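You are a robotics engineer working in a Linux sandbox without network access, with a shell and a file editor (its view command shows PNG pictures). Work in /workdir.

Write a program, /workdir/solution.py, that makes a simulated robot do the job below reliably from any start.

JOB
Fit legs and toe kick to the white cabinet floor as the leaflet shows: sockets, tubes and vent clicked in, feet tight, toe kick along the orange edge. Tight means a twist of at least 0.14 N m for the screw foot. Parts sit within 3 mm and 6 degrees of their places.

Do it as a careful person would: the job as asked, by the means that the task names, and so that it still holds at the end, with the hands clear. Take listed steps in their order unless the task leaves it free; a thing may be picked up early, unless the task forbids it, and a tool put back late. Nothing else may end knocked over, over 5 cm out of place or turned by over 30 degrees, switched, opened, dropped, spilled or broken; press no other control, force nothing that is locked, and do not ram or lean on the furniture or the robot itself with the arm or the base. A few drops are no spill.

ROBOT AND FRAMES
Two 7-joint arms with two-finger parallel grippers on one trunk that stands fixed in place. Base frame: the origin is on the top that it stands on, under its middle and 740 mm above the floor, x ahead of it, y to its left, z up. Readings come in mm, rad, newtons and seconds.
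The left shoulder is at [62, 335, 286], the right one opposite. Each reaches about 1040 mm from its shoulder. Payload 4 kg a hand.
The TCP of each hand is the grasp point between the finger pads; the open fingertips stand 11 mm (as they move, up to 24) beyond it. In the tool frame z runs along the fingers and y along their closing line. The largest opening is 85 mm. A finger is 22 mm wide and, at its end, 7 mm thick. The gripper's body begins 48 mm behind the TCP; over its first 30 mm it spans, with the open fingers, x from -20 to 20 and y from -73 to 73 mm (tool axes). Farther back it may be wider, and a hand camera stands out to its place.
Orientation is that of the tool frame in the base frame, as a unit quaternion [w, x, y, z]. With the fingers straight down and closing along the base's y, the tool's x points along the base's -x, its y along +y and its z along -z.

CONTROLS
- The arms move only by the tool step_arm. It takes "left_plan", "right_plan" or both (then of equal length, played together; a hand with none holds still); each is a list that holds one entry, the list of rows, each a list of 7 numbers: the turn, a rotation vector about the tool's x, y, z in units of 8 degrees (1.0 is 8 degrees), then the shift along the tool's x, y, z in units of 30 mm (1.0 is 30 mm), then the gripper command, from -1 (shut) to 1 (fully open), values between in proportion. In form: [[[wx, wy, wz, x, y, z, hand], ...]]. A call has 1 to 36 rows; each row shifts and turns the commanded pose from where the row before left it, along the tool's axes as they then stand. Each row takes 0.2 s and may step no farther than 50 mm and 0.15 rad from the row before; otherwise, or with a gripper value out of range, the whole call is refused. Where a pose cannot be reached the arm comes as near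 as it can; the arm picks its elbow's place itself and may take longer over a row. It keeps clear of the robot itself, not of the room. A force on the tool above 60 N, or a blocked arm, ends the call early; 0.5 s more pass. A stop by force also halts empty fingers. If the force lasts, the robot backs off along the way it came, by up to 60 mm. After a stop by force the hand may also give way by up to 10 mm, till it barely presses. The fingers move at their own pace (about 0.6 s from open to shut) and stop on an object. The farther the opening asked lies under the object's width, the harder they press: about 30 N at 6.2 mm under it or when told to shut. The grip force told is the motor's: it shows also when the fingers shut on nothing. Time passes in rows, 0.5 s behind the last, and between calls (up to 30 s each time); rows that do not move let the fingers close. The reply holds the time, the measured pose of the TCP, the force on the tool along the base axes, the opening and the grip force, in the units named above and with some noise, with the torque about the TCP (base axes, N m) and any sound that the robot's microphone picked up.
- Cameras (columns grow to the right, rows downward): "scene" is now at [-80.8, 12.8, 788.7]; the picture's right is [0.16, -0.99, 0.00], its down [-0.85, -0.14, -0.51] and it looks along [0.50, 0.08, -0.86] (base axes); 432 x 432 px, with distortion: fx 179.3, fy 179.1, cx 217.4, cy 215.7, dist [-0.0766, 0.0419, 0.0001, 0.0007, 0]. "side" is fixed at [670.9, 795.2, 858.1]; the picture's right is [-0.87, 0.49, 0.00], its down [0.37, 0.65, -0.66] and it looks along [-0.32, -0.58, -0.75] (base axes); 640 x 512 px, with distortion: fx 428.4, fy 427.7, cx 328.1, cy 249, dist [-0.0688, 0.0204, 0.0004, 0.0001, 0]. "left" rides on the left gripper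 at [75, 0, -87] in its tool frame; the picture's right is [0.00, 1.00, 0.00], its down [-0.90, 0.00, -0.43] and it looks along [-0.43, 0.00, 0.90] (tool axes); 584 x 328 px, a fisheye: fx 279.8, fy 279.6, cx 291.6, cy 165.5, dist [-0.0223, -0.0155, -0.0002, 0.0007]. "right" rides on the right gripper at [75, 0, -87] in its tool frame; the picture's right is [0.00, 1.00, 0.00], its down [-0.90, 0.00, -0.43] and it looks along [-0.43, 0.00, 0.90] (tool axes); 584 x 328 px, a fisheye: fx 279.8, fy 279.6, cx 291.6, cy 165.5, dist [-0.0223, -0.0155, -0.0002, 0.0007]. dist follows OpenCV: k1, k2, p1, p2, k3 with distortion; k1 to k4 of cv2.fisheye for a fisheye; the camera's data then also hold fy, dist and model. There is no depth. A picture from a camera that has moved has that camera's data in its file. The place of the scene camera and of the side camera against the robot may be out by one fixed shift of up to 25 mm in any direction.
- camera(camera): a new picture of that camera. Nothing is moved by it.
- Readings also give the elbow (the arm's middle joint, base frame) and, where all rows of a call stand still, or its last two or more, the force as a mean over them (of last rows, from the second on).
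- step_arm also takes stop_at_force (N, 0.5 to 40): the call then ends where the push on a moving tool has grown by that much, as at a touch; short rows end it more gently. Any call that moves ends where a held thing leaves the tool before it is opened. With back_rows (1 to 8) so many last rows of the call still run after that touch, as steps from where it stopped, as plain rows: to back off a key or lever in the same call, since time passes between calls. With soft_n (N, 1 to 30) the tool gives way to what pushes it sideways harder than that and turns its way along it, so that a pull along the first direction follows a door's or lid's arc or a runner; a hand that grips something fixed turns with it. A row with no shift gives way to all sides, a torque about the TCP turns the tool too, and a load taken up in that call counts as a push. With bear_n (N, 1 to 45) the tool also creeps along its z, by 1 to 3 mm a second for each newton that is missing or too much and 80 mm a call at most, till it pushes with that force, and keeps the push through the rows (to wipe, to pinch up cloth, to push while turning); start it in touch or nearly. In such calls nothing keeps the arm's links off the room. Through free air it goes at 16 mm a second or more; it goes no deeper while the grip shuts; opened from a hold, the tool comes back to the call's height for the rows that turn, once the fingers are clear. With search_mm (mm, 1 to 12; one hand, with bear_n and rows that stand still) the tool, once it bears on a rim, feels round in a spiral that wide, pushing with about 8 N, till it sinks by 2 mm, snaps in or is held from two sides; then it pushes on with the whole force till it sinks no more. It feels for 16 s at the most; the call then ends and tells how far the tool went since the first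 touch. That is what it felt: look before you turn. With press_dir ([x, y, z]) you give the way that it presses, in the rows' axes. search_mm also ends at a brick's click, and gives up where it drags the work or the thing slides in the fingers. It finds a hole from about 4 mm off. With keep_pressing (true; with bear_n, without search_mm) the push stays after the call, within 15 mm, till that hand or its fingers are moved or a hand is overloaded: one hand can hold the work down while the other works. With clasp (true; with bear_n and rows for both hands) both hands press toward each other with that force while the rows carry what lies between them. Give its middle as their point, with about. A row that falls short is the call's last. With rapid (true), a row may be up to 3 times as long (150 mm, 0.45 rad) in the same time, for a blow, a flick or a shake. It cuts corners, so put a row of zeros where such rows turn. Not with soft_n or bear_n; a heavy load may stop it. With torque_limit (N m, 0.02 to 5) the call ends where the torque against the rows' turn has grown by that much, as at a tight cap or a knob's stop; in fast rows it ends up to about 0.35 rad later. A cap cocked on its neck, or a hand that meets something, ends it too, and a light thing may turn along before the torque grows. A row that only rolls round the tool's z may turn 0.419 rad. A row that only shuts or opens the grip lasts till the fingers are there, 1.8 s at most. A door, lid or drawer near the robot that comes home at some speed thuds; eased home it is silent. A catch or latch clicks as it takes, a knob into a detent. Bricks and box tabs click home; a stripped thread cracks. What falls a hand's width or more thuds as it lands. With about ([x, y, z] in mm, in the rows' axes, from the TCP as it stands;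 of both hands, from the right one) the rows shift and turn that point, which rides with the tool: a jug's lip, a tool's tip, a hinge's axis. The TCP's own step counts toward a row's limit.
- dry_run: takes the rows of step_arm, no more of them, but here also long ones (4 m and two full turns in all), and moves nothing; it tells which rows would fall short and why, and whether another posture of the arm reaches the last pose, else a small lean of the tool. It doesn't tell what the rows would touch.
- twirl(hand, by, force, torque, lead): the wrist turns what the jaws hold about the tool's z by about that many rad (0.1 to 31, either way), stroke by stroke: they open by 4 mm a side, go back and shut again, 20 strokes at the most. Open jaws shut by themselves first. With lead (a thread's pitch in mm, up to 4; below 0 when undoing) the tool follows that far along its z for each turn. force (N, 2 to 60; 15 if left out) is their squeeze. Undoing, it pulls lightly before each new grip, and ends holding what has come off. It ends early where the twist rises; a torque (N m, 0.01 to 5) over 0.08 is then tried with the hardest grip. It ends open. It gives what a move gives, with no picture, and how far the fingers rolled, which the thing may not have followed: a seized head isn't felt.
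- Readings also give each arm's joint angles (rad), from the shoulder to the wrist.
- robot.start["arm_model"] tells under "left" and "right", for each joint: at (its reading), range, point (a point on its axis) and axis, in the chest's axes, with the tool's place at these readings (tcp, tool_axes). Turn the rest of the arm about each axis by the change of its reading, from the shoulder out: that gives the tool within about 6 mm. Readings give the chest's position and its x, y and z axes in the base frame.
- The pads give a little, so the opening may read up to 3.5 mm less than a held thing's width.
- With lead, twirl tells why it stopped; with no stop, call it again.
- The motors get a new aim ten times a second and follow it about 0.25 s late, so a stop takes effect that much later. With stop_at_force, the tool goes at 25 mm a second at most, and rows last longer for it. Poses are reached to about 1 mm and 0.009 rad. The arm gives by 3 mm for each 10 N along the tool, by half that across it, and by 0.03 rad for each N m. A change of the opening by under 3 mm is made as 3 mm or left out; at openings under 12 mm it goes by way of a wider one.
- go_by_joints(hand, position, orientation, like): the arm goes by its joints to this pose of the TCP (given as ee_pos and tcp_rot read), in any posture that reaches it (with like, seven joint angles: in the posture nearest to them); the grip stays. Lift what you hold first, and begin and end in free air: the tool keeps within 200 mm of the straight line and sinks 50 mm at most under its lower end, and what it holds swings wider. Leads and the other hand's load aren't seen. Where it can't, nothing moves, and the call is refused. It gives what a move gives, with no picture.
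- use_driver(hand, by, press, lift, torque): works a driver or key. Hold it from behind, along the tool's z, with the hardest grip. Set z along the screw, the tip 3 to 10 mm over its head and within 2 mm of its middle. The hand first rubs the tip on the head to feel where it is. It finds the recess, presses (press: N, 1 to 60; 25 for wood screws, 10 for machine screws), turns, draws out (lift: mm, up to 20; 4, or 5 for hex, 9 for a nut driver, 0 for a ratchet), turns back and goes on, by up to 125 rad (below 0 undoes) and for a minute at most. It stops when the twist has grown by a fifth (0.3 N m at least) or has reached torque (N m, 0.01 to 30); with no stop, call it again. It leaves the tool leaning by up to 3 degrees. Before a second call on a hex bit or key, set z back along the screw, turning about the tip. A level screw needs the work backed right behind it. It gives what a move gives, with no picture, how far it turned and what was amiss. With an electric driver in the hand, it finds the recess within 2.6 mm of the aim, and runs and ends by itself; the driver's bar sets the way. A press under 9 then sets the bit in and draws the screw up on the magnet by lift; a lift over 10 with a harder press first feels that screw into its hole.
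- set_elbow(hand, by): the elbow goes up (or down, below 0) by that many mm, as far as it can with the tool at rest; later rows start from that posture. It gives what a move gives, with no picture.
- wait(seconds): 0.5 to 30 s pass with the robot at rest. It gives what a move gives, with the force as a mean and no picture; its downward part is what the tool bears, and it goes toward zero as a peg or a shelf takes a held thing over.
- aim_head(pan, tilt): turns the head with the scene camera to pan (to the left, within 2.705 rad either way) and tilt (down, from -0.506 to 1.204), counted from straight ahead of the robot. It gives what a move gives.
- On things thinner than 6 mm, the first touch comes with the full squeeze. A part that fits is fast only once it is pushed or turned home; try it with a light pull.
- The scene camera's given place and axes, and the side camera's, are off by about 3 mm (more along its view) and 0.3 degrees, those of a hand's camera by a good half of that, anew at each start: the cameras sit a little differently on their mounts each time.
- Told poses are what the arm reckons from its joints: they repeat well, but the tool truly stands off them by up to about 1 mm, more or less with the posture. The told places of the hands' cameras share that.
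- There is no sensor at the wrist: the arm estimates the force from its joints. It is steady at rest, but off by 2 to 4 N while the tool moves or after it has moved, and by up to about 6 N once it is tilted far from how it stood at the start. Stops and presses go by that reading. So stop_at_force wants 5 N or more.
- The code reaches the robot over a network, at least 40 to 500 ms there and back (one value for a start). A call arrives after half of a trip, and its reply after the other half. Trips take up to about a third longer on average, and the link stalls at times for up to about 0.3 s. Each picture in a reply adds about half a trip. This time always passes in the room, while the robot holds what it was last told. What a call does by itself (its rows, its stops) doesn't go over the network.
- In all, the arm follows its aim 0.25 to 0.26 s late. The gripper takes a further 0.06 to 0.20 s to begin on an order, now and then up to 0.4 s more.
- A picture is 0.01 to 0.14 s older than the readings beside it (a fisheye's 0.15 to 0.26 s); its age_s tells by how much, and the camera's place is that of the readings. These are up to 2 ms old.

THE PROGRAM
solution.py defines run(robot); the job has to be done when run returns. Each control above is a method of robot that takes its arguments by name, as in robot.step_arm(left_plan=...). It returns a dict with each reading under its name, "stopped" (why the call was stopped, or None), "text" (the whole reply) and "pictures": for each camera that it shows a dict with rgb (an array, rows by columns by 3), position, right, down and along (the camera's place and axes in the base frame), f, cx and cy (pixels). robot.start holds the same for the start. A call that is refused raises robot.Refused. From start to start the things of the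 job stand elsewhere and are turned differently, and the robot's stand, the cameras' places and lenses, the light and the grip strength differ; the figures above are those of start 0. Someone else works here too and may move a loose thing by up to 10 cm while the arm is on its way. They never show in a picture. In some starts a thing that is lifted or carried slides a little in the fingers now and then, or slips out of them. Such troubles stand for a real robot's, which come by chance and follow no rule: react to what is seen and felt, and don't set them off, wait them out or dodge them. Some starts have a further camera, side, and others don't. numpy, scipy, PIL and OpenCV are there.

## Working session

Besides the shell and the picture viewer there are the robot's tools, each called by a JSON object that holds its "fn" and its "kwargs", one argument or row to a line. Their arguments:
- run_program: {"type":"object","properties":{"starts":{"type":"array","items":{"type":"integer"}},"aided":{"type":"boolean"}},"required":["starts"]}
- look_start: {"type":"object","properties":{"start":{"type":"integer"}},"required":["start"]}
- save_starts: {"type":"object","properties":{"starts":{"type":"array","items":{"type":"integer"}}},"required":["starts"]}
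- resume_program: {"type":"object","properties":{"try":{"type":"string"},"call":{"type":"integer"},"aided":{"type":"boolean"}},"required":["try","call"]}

Start 0 reads:
time_s: 0.0
left_ee_pos: [542.7, 4.7, 293.0]
left_tcp_rot: [-0.001, 0.001, 1.0, 0.0]
left_ft_force: [0.0, 0.0, 0.0]
left_torque: [0.0, 0.0, 0.0]
left_width: 85.2
left_grasp_force: 0.1
left_joint angles: [0.452, 0.717, -0.337, 0.894, 0.218, 1.562, 2.429]
left_elbow: [310.0, 215.1, 604.2]
right_ee_pos: [385.8, -494.4, 303.1]
right_tcp_rot: [0.0, 0.0, 1.0, 0.0]
right_ft_force: [0.0, 0.0, 0.0]
right_torque: [0.0, 0.0, 0.0]
right_width: 85.2
right_grasp_force: 0.1
right_joint angles: [0.031, 0.157, 0.592, 1.723, -0.091, 1.288, -2.56]
right_elbow: [129.8, -334.0, 700.9]
chest position: [-0.1, -0.1, 285.8]
chest axes: [[1.0, 0.0, 0.0], [0.0, 1.0, 0.0], [0.0, 0.0, 1.0]]
head pan, tilt: [0.161, 1.035]
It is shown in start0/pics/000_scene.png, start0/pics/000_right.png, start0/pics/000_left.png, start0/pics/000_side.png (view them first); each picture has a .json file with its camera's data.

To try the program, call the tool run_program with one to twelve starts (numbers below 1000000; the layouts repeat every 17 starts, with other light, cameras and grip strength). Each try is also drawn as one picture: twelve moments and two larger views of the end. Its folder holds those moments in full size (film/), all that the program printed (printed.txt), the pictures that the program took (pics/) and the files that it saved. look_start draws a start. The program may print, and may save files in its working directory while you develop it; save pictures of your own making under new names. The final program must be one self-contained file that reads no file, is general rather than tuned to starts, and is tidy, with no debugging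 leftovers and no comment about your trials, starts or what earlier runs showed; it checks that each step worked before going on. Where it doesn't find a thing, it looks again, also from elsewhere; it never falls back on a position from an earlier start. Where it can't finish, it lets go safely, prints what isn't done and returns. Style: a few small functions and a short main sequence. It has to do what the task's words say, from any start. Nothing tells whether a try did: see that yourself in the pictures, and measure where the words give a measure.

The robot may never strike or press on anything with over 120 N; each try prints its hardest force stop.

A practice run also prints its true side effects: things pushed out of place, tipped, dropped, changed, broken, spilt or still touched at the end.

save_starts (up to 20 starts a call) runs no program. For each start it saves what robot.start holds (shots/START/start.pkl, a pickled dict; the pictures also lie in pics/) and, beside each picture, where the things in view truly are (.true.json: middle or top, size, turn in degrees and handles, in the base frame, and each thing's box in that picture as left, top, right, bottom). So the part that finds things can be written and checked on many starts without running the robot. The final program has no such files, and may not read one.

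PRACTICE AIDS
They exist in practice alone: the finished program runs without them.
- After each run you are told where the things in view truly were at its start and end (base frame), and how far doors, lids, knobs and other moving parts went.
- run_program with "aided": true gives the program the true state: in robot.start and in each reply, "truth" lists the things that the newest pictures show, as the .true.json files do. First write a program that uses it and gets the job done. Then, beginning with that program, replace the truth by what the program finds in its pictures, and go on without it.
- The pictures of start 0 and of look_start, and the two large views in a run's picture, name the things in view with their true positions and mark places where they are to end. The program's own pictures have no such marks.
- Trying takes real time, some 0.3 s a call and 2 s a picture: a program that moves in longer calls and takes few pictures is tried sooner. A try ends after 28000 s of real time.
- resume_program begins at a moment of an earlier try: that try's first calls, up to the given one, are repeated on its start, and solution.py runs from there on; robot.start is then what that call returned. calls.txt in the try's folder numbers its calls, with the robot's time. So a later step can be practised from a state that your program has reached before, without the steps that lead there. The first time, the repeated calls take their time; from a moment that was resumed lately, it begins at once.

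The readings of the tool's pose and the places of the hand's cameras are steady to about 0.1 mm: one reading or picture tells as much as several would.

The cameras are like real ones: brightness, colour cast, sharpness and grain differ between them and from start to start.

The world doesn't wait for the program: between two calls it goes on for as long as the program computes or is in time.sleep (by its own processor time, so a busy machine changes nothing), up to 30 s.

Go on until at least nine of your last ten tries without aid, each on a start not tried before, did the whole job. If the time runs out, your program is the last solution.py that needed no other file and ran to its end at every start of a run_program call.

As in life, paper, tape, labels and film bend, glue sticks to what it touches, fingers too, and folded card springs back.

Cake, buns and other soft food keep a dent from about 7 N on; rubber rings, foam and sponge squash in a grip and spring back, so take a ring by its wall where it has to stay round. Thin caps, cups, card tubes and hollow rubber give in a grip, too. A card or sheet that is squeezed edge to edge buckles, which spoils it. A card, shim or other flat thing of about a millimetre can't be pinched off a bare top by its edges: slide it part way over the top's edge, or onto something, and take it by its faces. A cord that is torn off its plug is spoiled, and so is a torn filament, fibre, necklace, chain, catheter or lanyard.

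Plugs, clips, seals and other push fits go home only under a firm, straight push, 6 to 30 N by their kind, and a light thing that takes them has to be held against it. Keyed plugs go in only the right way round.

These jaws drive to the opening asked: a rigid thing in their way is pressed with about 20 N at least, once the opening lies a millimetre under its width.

```bash
cd /workdir; ls -laR . | head -60; nproc; free -g; python3 -V; pip list 2>/dev/null | head -50
```

```text
.:
total 16
drwxr-xr-x  4 agent agent 4096 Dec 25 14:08 .
drwxr-xr-x 22 root  root  4096 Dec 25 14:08 ..
drwxr-xr-x  2 agent agent 4096 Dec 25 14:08 pics
drwxr-xr-x  3 agent agent 4096 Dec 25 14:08 start0

./pics:
total 8
drwxr-xr-x 2 agent agent 4096 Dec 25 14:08 .
drwxr-xr-x 4 agent agent 4096 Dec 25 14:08 ..

./start0:
total 12
drwxr-xr-x 3 agent agent 4096 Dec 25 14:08 .
drwxr-xr-x 4 agent agent 4096 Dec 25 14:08 ..
drwxr-xr-x 2 agent agent 4096 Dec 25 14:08 pics

./start0/pics:
total 1440
drwxr-xr-x 2 agent agent   4096 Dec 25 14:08 .
drwxr-xr-x 3 agent agent   4096 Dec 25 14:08 ..
-rw-r--r-- 1 agent agent    267 Jan  1  1970 000_left.json
-rw-r--r-- 1 agent agent 276508 Jan  1  1970 000_left.png
-rw-r--r-- 1 agent agent    269 Jan  1  1970 000_right.json
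-rw-r--r-- 1 agent agent 253397 Jan  1  1970 000_right.png
-rw-r--r-- 1 agent agent    271 Jan  1  1970 000_scene.json
-rw-r--r-- 1 agent agent 321692 Jan  1  1970 000_scene.png
-rw-r--r-- 1 agent agent    272 Jan  1  1970 000_side.json
-rw-r--r-- 1 agent agent 592937 Jan  1  1970 000_side.png
2
               total        used        free      shared  buff/cache   available
Mem:               3           0           3           0           0           3
Swap:              0           0           0
Python 3.13.15
```

View /workdir/start0/pics/000_scene.png

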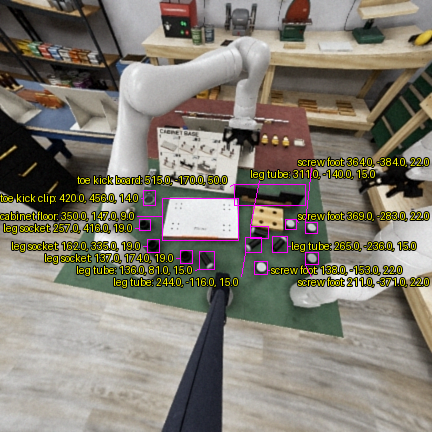

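View /workdir/start0/pics/000_right.png

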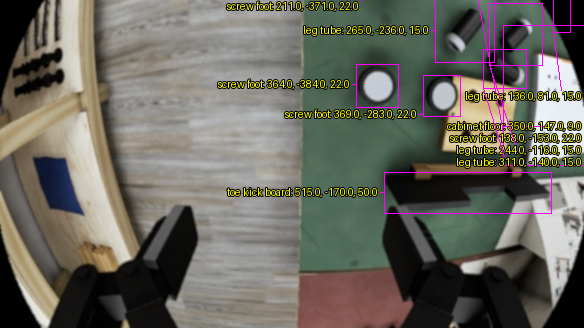

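View /workdir/start0/pics/000_left.png

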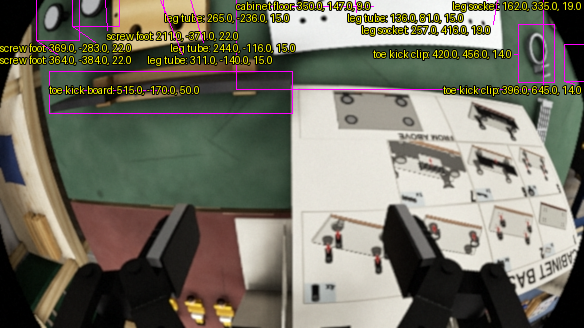

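View /workdir/start0/pics/000_side.png

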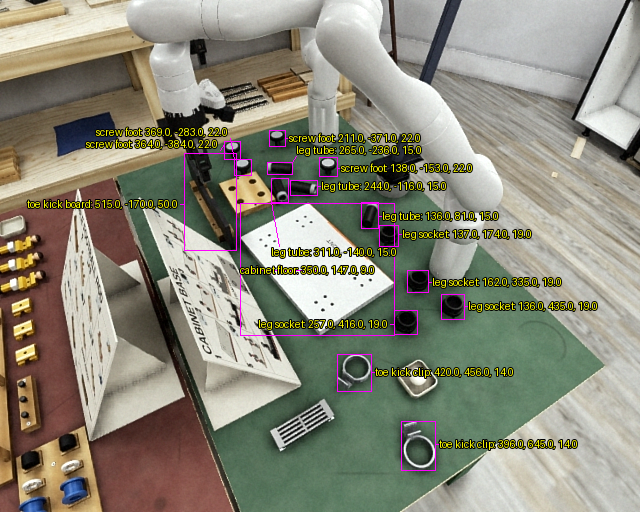

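{"fn": "save_starts", "kwargs": {
  "starts": [0,1,2,3,4,5,6,7,8,9,10,11,12,13,14,15,16]
}}

```text
shots/0: start.pkl, pics/000_scene.true.json, pics/000_right.true.json, pics/000_left.true.json, pics/000_side.true.json
shots/1: start.pkl, pics/000_scene.true.json, pics/000_right.true.json, pics/000_left.true.json, pics/000_side.true.json
shots/2: start.pkl, pics/000_scene.true.json, pics/000_right.true.json, pics/000_left.true.json, pics/000_side.true.json
shots/3: start.pkl, pics/000_scene.true.json, pics/000_right.true.json, pics/000_left.true.json, pics/000_side.true.json
shots/4: start.pkl, pics/000_scene.true.json, pics/000_right.true.json, pics/000_left.true.json, pics/000_side.true.json
shots/5: start.pkl, pics/000_scene.true.json, pics/000_right.true.json, pics/000_left.true.json, pics/000_side.true.json
shots/6: start.pkl, pics/000_scene.true.json, pics/000_right.true.json, pics/000_left.true.json, pics/000_side.true.json
shots/7: start.pkl, pics/000_scene.true.json, pics/000_right.true.json, pics/000_left.true.json, pics/000_side.true.json
shots/8: start.pkl, pics/000_scene.true.json, pics/000_right.true.json, pics/000_left.true.json, pics/000_side.true.json
shots/9: start.pkl, pics/000_scene.true.json, pics/000_right.true.json, pics/000_left.true.json, pics/000_side.true.json
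shots/10: start.pkl, pics/000_scene.true.json, pics/000_right.true.json, pics/000_left.true.json, pics/000_side.true.json
shots/11: start.pkl, pics/000_scene.true.json, pics/000_right.true.json, pics/000_left.true.json, pics/000_side.true.json
shots/12: start.pkl, pics/000_scene.true.json, pics/000_right.true.json, pics/000_left.true.json, pics/000_side.true.json
shots/13: start.pkl, pics/000_scene.true.json, pics/000_right.true.json, pics/000_left.true.json, pics/000_side.true.json
shots/14: start.pkl, pics/000_scene.true.json, pics/000_right.true.json, pics/000_left.true.json, pics/000_side.true.json
shots/15: start.pkl, pics/000_scene.true.json, pics/000_right.true.json, pics/000_left.true.json, pics/000_side.true.json
shots/16: start.pkl, pics/000_scene.true.json, pics/000_right.true.json, pics/000_left.true.json, pics/000_side.true.json
```

```bash
cd /workdir; cat start0/pics/*.json; python3 -c "
import numpy, scipy, cv2, PIL; print(numpy.__version__, scipy.__version__, cv2.__version__, PIL.__version__)"; python3 -c "import matplotlib; print(matplotlib.__version__)"; python3 -c "help('modules')" 2>/dev/null | tail -60
```

```text
{"position": [468.8, 4.8, 380.8], "right": [0.0001, 1.0, -0.0003], "down": [0.9034, -0.0, 0.4288], "along": [0.4288, -0.0003, -0.9034], "f": 279.8, "cx": 291.6, "cy": 165.5, "fy": 279.6, "dist": [-0.0223, -0.0155, -0.0002, 0.0007], "model": "fisheye", "age_s": 0.172}{"position": [311.0, -494.3, 390.4], "right": [-0.0014, 1.0, -0.0013], "down": [0.9028, 0.0018, 0.43], "along": [0.43, -0.0006, -0.9028], "f": 279.8, "cx": 291.6, "cy": 165.5, "fy": 279.6, "dist": [-0.0223, -0.0155, -0.0002, 0.0007], "model": "fisheye", "age_s": 0.166}{"position": [-80.8, 12.8, 788.7], "right": [0.1592, -0.9872, 0.0], "down": [-0.8489, -0.1369, -0.5105], "along":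 [0.504, 0.0813, -0.8599], "f": 179.3, "cx": 217.4, "cy": 215.7, "fy": 179.1, "dist": [-0.0766, 0.0419, 0.0001, 0.0007, 0], "model": "radial", "age_s": 0.045}{"position": [670.9, 795.2, 858.1], "right": [-0.871, 0.4913, 0.0], "down": [0.3688, 0.6539, -0.6606], "along": [-0.3245, -0.5754, -0.7508], "f": 428.4, "cx": 328.1, "cy": 249.0, "fy": 427.7, "dist": [-0.0688, 0.0204, 0.0004, 0.0001, 0], "model": "radial", "age_s": 0.042}2.3.5 1.16.1 4.12.0 12.3.0
_collections_abc    _tracemalloc        http                sre_parse
_colorize           _typing             idlelib             ssl
_compat_pickle      _uuid               imaplib             stat
_compression        _warnings           importlib           statistics
_contextvars        _weakref            importlib_resources string
_csv                _weakrefset         inspect             stringprep
_ctypes             _xxtestfuzz         io                  struct
_ctypes_test        _zoneinfo           ipaddress           subprocess
_curses             abc                 itertools           symtable
_curses_panel       absl                json                sys
_datetime           antigravity         keyword             sysconfig
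_dbm                argparse            linecache           syslog
_decimal            array               locale              tabnanny
_elementtree        ast                 logging             tarfile
_functools          asyncio             lzma                tempfile
_gdbm               atexit              mailbox             termios
_hashlib            base64              marshal             test
_heapq              bdb                 math                textwrap
_imp                binascii            mimetypes           this
_interpchannels     bisect              mmap                threading
_interpqueues       builtins            modulefinder        time
_interpreters       bz2                 mujoco              timeit
_io                 cProfile            multiprocessing     tkinter
_ios_support        calendar            netrc               token
_json               cmath               ntpath              tokenize
_locale             cmd                 nturl2path          tomllib
_lsprof             code                numbers             trace
_lzma               codecs              numpy               traceback
_markupbase         codeop              opcode              tracemalloc
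_md5                collections         operator            tty
_multibytecodec     colorsys            optparse            turtle
_multiprocessing    compileall          os                  turtledemo
_opcode             concurrent          pathlib             types
_opcode_metadata    configparser        pdb                 typing
_operator           contextlib          pickle              typing_extensions
_osx_support        contextvars         pickletools         unicodedata
_pickle             copy                pkgutil             unittest
_posixshmem         copyreg             platform            urllib
_posixsubprocess    csv                 plistlib            uuid
_py_abc             ctypes              poplib              venv
_pydatetime         curses              posix               warnings
_pydecimal          cv2                 posixpath           wave
_pyio               dataclasses         pprint              weakref
_pylong             datetime            profile             webbrowser
_pyrepl             dbm                 pstats              wsgiref
_queue              decimal             pty                 xml
_random             difflib             pwd                 xmlrpc
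_sha1               dis                 py_compile          xxlimited
_sha2               doctest             pyclbr              xxlimited_35
_sha3               email               pydoc               xxsubtype
_signal             encodings           pydoc_data          zipapp
_sitebuiltins       ensurepip           pyexpat             zipfile
_socket             enum                queue               zipimport
_sqlite3            errno               quopri              zipp
_sre                etils               random              zlib
_ssl                faulthandler        re                  zoneinfo

Enter any module name to get more help.  Or, type "modules spam" to search
for modules whose name or summary contain the string "spam".
Traceback (most recent call last):
  File "<string>", line 1, in <module>
    import matplotlib; print(matplotlib.__version__)
    ^^^^^^^^^^^^^^^^^
ModuleNotFoundError: No module named 'matplotlib'
```

```bash
cd /workdir; ls shots/0 shots/0/pics; cat shots/0/pics/000_side.true.json | python3 -m json.tool --compact | head -c 9000; python3 -c "
import pickle
s=pickle.load(open('shots/0/start.pkl','rb'))
for k,v in s.items():
    if k=='pictures':
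        for c,p in v.items(): print(c,{a:(b.shape if a=='rgb' else b) for a,b in p.items()})
    else: print(k,repr(v))
"
```

```text
shots/0:
pics
start.pkl

shots/0/pics:
000_left.json
000_left.png
000_left.true.json
000_right.json
000_right.png
000_right.true.json
000_scene.json
000_scene.png
000_scene.true.json
000_side.json
000_side.png
000_side.true.json
{"time_s":0.0,"things":[{"name":"cabinet floor","centre":[350.0,147.0,9.0],"size":[360.0,226.0,18.0],"yaw":-82.0,"tilt":0,"foot_top_z":[0.0,18.0],"box":[240,203,394,335]},{"name":"toe kick clip","centre":[420.0,456.0,14.0],"size":[57.0,78.0,28.0],"yaw":112.0,"tilt":0,"foot_top_z":[0.0,28.0],"box":[337,354,371,391]},{"name":"toe kick clip","centre":[396.0,645.0,14.0],"size":[57.0,78.0,28.0],"yaw":-13.0,"tilt":0,"foot_top_z":[0.0,28.0],"box":[401,421,435,470]},{"name":"toe kick board","centre":[515.0,-170.0,50.0],"size":[350.0,12.0,88.0],"yaw":-90.0,"tilt":0,"foot_top_z":[6.0,94.0],"box":[184,153,236,250]},{"name":"leg socket","centre":[137.0,174.0,19.0],"size":[48.0,48.0,37.0],"yaw":-8.0,"tilt":0,"foot_top_z":[0.0,37.0],"box":[379,225,398,246]},{"name":"leg tube","centre":[265.0,-236.0,15.0],"size":[31.0,31.0,75.0],"yaw":-38.0,"tilt":90,"foot_top_z":[0.0,31.0],"box":[267,162,292,174]},{"name":"screw foot","centre":[138.0,-153.0,22.0],"size":[49.0,49.0,43.0],"yaw":24.0,"tilt":0,"foot_top_z":[0.0,43.0],"box":[319,157,337,176]},{"name":"leg socket","centre":[136.0,435.0,19.0],"size":[48.0,48.0,37.0],"yaw":111.0,"tilt":0,"foot_top_z":[0.0,37.0],"box":[441,294,464,319]},{"name":"leg tube","centre":[136.0,81.0,15.0],"size":[31.0,31.0,75.0],"yaw":-136.0,"tilt":90,"foot_top_z":[0.0,31.0],"box":[361,202,378,228]},{"name":"screw foot","centre":[211.0,-371.0,22.0],"size":[49.0,49.0,43.0],"yaw":-49.0,"tilt":0,"foot_top_z":[0.0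,43.0],"box":[269,130,285,146]},{"name":"leg socket","centre":[162.0,335.0,19.0],"size":[48.0,48.0,37.0],"yaw":75.0,"tilt":0,"foot_top_z":[0.0,37.0],"box":[407,270,428,292]},{"name":"leg tube","centre":[244.0,-116.0,15.0],"size":[31.0,31.0,75.0],"yaw":134.0,"tilt":90,"foot_top_z":[0.0,31.0],"box":[290,180,317,195]},{"name":"screw foot","centre":[369.0,-283.0,22.0],"size":[49.0,49.0,43.0],"yaw":-63.0,"tilt":0,"foot_top_z":[0.0,43.0],"box":[234,159,251,175]},{"name":"leg socket","centre":[257.0,416.0,19.0],"size":[48.0,48.0,37.0],"yaw":129.0,"tilt":0,"foot_top_z":[0.0,37.0],"box":[394,310,417,334]},{"name":"leg tube","centre":[311.0,-140.0,15.0],"size":[31.0,31.0,75.0],"yaw":79.0,"tilt":90,"foot_top_z":[0.0,31.0],"box":[271,178,288,202]},{"name":"screw foot","centre":[364.0,-384.0,22.0],"size":[49.0,49.0,43.0],"yaw":-57.0,"tilt":0,"foot_top_z":[0.0,43.0],"box":[224,141,240,159]}]}
stopped None
text 'time_s: 0.0\nleft_ee_pos: [542.7, 4.7, 293.0]\nleft_tcp_rot: [-0.001, 0.001, 1.0, 0.0]\nleft_ft_force: [0.0, 0.0, 0.0]\nleft_torque: [0.0, 0.0, 0.0]\nleft_width: 85.2\nleft_grasp_force: 0.1\nleft_joint angles: [0.452, 0.717, -0.337, 0.894, 0.218, 1.562, 2.429]\nleft_elbow: [310.0, 215.1, 604.2]\nright_ee_pos: [385.8, -494.4, 303.1]\nright_tcp_rot: [0.0, 0.0, 1.0, 0.0]\nright_ft_force: [0.0, 0.0, 0.0]\nright_torque: [0.0, 0.0, 0.0]\nright_width: 85.2\nright_grasp_force: 0.1\nright_joint angles: [0.031, 0.157, 0.592, 1.723, -0.091, 1.288, -2.56]\nright_elbow: [129.8, -334.0, 700.9]\nchest position: [-0.1, -0.1, 285.8]\nchest axes: [[1.0, 0.0, 0.0], [0.0, 1.0, 0.0], [0.0, 0.0, 1.0]]\nhead pan, tilt: [0.161, 1.035]'
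time_s 0.0
left_ee_pos [542.7, 4.7, 293.0]
left_tcp_rot [-0.001, 0.001, 1.0, 0.0]
left_ft_force [0.0, 0.0, 0.0]
left_torque [0.0, 0.0, 0.0]
left_width 85.2
left_grasp_force 0.1
left_joint angles [0.452, 0.717, -0.337, 0.894, 0.218, 1.562, 2.429]
left_elbow [310.0, 215.1, 604.2]
right_ee_pos [385.8, -494.4, 303.1]
right_tcp_rot [0.0, 0.0, 1.0, 0.0]
right_ft_force [0.0, 0.0, 0.0]
right_torque [0.0, 0.0, 0.0]
right_width 85.2
right_grasp_force 0.1
right_joint angles [0.031, 0.157, 0.592, 1.723, -0.091, 1.288, -2.56]
right_elbow [129.8, -334.0, 700.9]
chest position [-0.1, -0.1, 285.8]
chest axes [[1.0, 0.0, 0.0], [0.0, 1.0, 0.0], [0.0, 0.0, 1.0]]
head pan, tilt [0.161, 1.035]
scene {'position': array([-80.8,  12.8, 788.7]), 'right': array([ 0.1592, -0.9872,  0.    ]), 'down': array([-0.8489, -0.1369, -0.5105]), 'along': array([ 0.504 ,  0.0813, -0.8599]), 'f': 179.3, 'cx': 217.4, 'cy': 215.7, 'fy': 179.1, 'dist': array([-0.0766,  0.0419,  0.0001,  0.0007,  0.    ]), 'model': 'radial', 'age_s': 0.045, 'rgb': (432, 432, 3)}
right {'position': array([ 311. , -494.3,  390.4]), 'right': array([-0.0014,  1.    , -0.0013]), 'down': array([0.9028, 0.0018, 0.43  ]), 'along': array([ 4.300e-01, -6.000e-04, -9.028e-01]), 'f': 279.8, 'cx': 291.6, 'cy': 165.5, 'fy': 279.6, 'dist': array([-0.0223, -0.0155, -0.0002,  0.0007]), 'model': 'fisheye', 'age_s': 0.166, 'rgb': (328, 584, 3)}
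left {'position': array([468.8,   4.8, 380.8]), 'right': array([ 1.e-04,  1.e+00, -3.e-04]), 'down': array([ 0.9034, -0.    ,  0.4288]), 'along': array([ 4.288e-01, -3.000e-04, -9.034e-01]), 'f': 279.8, 'cx': 291.6, 'cy': 165.5, 'fy': 279.6, 'dist': array([-0.0223, -0.0155, -0.0002,  0.0007]), 'model': 'fisheye', 'age_s': 0.172, 'rgb': (328, 584, 3)}
side {'position': array([670.9, 795.2, 858.1]), 'right': array([-0.871 ,  0.4913,  0.    ]), 'down': array([ 0.3688,  0.6539, -0.6606]), 'along': array([-0.3245, -0.5754, -0.7508]), 'f': 428.4, 'cx': 328.1, 'cy': 249.0, 'fy': 427.7, 'dist': array([-0.0688,  0.0204,  0.0004,  0.0001,  0.    ]), 'model': 'radial', 'age_s': 0.042, 'rgb': (512, 640, 3)}
arm_model {'left': {'at': [0.45239, 0.71663, -0.33702, 0.89291, 0.21869, 1.56224, 2.43002], 'range': [[-3.05433, 3.05433], [-2.19911, 2.19911], [-3.05433, 3.05433], [0.03491, 2.53073], [-3.05433, 3.05433], [-2.04204, 2.04204], [-3.05433, 3.05433]], 'point': [[60.0, 330.0, -128.3], [62.3, 334.8, 0.0], [189.4, 280.2, 158.7], [309.7, 215.0, 318.7], [463.3, 74.0, 318.0], [543.3, 4.6, 316.9], [543.0, 4.6, 149.4]], 'axis': [[0.0, 0.0, -1.0], [0.4371, 0.8994, 0.0], [0.5908, -0.2871, 0.754], [0.6367, 0.7399, -0.2172], [0.7565, -0.654, -0.0101], [0.654, 0.7565, -0.0003], [-0.0013, 0.0008, -1.0]], 'slides': [False, False, False, False, False, False, False], 'tcp': [542.8, 4.7, 7.4], 'tool_axes': [[-1.0, 0.0012, 0.0013], [0.0012, 1.0, 0.0008], [-0.0013, 0.0008, -1.0]]}, 'right': {'at': [0.03107, 0.15778, 0.59219, 1.72299, -0.09128, 1.28858, -2.56057], 'range': [[-3.05433, 3.05433], [-2.19911, 2.19911], [-3.05433, 3.05433], [0.03491, 2.53073], [-3.05433, 3.05433], [-2.04204, 2.04204], [-3.05433, 3.05433]], 'point': [[60.0, -330.0, -128.3], [60.2, -335.4, 0.0], [93.4, -340.7, 207.8], [129.8,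 -334.3, 415.0], [300.5, -438.7, 356.4], [385.6, -494.4, 326.9], [385.7, -494.3, 159.4]], 'axis': [[0.0, 0.0, 1.0], [-0.031, 0.9995, 0.0], [-0.157, -0.0049, -0.9876], [0.5252, 0.8464, -0.0877], [-0.8029, 0.527, 0.2786], [0.5487, 0.836, -0.0001], [0.0001, 0.0001, 1.0]], 'slides': [False, False, False, False, False, False, False], 'tcp': [385.7, -494.3, 17.4], 'tool_axes': [[-1.0, -0.0002, 0.0001], [-0.0002, 1.0, -0.0001], [-0.0001, -0.0001, -1.0]]}}
```

```bash
cd /workdir; mkdir -p v; python3 -c "
import pickle, cv2, numpy as np
ims=[]
for i in range(17):
    s=pickle.load(open(f'shots/{i}/start.pkl','rb'))
    print(i, s['left_ee_pos'], s['right_ee_pos'], s['head pan, tilt'], s['chest position'], [k for k in ('scene','side','left','right') if k in s], s.keys() if i==0 else '')
    im=s['side']['rgb'] if 'side' in s else s['scene']['rgb']
    ims.append(cv2.resize(im,(640,512)))
for k in range(3):
    L=ims[k*6:k*6+6]
    while len(L)<6: L.append(np.zeros_like(ims[0]))
    cv2.imwrite(f'v/sides{k}.png', np.vstack([np.hstack(L[:3]),np.hstack(L[3:])])[...,::-1])
"
```

```text
0 [542.7, 4.7, 293.0] [385.8, -494.4, 303.1] [0.161, 1.035] [-0.1, -0.1, 285.8] [] dict_keys(['stopped', 'text', 'time_s', 'left_ee_pos', 'left_tcp_rot', 'left_ft_force', 'left_torque', 'left_width', 'left_grasp_force', 'left_joint angles', 'left_elbow', 'right_ee_pos', 'right_tcp_rot', 'right_ft_force', 'right_torque', 'right_width', 'right_grasp_force', 'right_joint angles', 'right_elbow', 'chest position', 'chest axes', 'head pan, tilt', 'pictures', 'arm_model'])Traceback (most recent call last):
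  File "<string>", line 7, in <module>
    im=s['side']['rgb'] if 'side' in s else s['scene']['rgb']
                                            ~^^^^^^^^^
KeyError: 'scene'
```

View /workdir/v/sides0.png

```text
The path /workdir/v/sides0.png does not exist. Please provide a valid path.
```

```bash
cd /workdir; mkdir -p v; python3 -c "
import pickle, cv2, numpy as np
ims=[]
for i in range(17):
    s=pickle.load(open(f'shots/{i}/start.pkl','rb'))
    P=s['pictures']
    print(i, s['left_ee_pos'], s['right_ee_pos'], s['head pan, tilt'], s['chest position'], list(P), P['scene']['position'], P['side']['position'] if 'side' in P else None, P['left']['f'])
    im=P['side']['rgb'] if 'side' in P else P['scene']['rgb']
    ims.append(cv2.resize(im,(640,512)))
for k in range(3):
    L=ims[k*6:k*6+6]
    while len(L)<6: L.append(np.zeros_like(ims[0]))
    cv2.imwrite(f'v/sides{k}.png', np.vstack([np.hstack(L[:3]),np.hstack(L[3:])])[...,::-1])
"
```

```text
0 [542.7, 4.7, 293.0] [385.8, -494.4, 303.1] [0.161, 1.035] [-0.1, -0.1, 285.8] ['scene', 'right', 'left', 'side'] [-80.8  12.8 788.7] [670.9 795.2 858.1] 279.8
1 [439.9, 134.4, 316.8] [456.8, -294.0, 292.8] [0.253, 1.101] [0.0, -0.2, 285.8] ['scene', 'right', 'left', 'side'] [-88.   18.6 783.6] [ 884.9 1017.5  960.9] 279.8
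2 [376.2, -7.7, 275.4] [408.4, -475.7, 274.8] [-0.12, 1.126] [0.1, 0.1, 285.8] ['scene', 'right', 'left', 'side'] [-88.5  -8.7 781.7] [ 763.4 -290.2 1025.7] 279.8
3 [540.2, -58.5, 332.8] [468.2, -589.0, 287.7] [-0.36, 1.018] [-0.0, -0.1, 285.8] ['scene', 'right', 'left', 'side'] [-83.5 -28.7 790.2] [637.4 913.6 894.1] 279.8
4 [423.2, 178.9, 292.7] [468.5, -275.0, 314.0] [0.267, 0.953] [0.0, 0.0, 285.9] ['scene', 'right', 'left', 'side'] [-76.1  22.9 795.5] [ -15.6 -488.5  899.9] 279.8
5 [543.4, 5.5, 297.4] [518.7, -430.8, 273.9] [-0.024, 1.115] [0.0, -0.1, 285.8] ['scene', 'right', 'left', 'side'] [-87.   -1.8 782.5] [-239.2  610.5 1184.3] 279.8
6 [458.6, 32.8, 260.6] [487.8, -612.4, 266.1] [0.005, 1.08] [0.2, 0.1, 285.8] ['scene', 'right', 'left', 'side'] [-8.380e+01  3.000e-01  7.851e+02] [-124.9 -634.4  858.1] 279.8
7 [540.0, 60.5, 282.8] [476.7, -390.9, 333.5] [0.152, 1.107] [0.1, 0.1, 285.8] ['scene', 'right', 'left', 'side'] [-87.   11.1 783.2] [-438.4 -622.8 1134.6] 279.8
8 [369.2, -71.6, 348.9] [370.5, -506.0, 329.8] [-0.241, 1.112] [0.1, 0.0, 285.8] ['scene', 'right', 'left', 'side'] [-88.7 -17.5 782.8] [998.8  -8.7 828.6] 279.8
9 [452.1, 83.3, 293.0] [499.0, -335.2, 292.5] [0.052, 1.124] [-0.1, -0.1, 285.9] ['scene', 'right', 'left', 'side'] [-87.8   3.8 781.9] [895.4 654.2 728.5] 279.8
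10 [542.0, 35.8, 286.5] [422.3, -342.8, 324.5] [-0.005, 1.159] [-0.0, -0.1, 286.0] ['scene', 'right', 'left', 'side'] [-9.110e+01 -4.000e-01  7.794e+02] [892.   68.2 993. ] 279.8
11 [448.1, 102.5, 298.3] [420.0, -344.4, 325.6] [0.161, 1.103] [0.1, -0.2, 285.9] ['scene', 'right', 'left', 'side'] [-86.7  11.9 783.5] [-1388.7 -1663.5  1518.8] 279.8
12 [375.8, -4.0, 276.2] [405.9, -509.9, 342.6] [0.003, 1.054] [0.2, -0.1, 285.7] ['scene', 'right', 'left', 'side'] [-8.140e+01  3.000e-01  7.871e+02] [959.6 276.7 851.8] 279.8
13 [445.8, 113.2, 267.9] [431.0, -329.9, 244.1] [0.264, 1.133] [-0.0, -0.1, 285.9] ['scene', 'right', 'left', 'side'] [-91.1  18.5 781.2] [1009.   969.7 1435.6] 279.8
14 [536.7, 85.6, 287.5] [358.4, -288.1, 338.3] [0.11, 1.121] [0.1, -0.0, 285.7] ['scene', 'right', 'left', 'side'] [-87.9   8.  782.1] [ -518.6 -1168.3   997.2] 279.8
15 [540.1, -57.9, 332.6] [435.1, -613.7, 246.1] [-0.11, 1.11] [0.1, -0.1, 285.8] ['scene', 'right', 'left', 'side'] [-86.9  -8.1 782.9] [ -494.  -1114.9  1369.5] 279.8
16 [452.6, -82.1, 336.0] [452.1, -600.9, 306.2] [-0.347, 1.033] [-0.0, 0.0, 285.7] ['scene', 'right', 'left', 'side'] [-84.4 -27.3 788.8] [  55.  -955.1  711.7] 279.8
```

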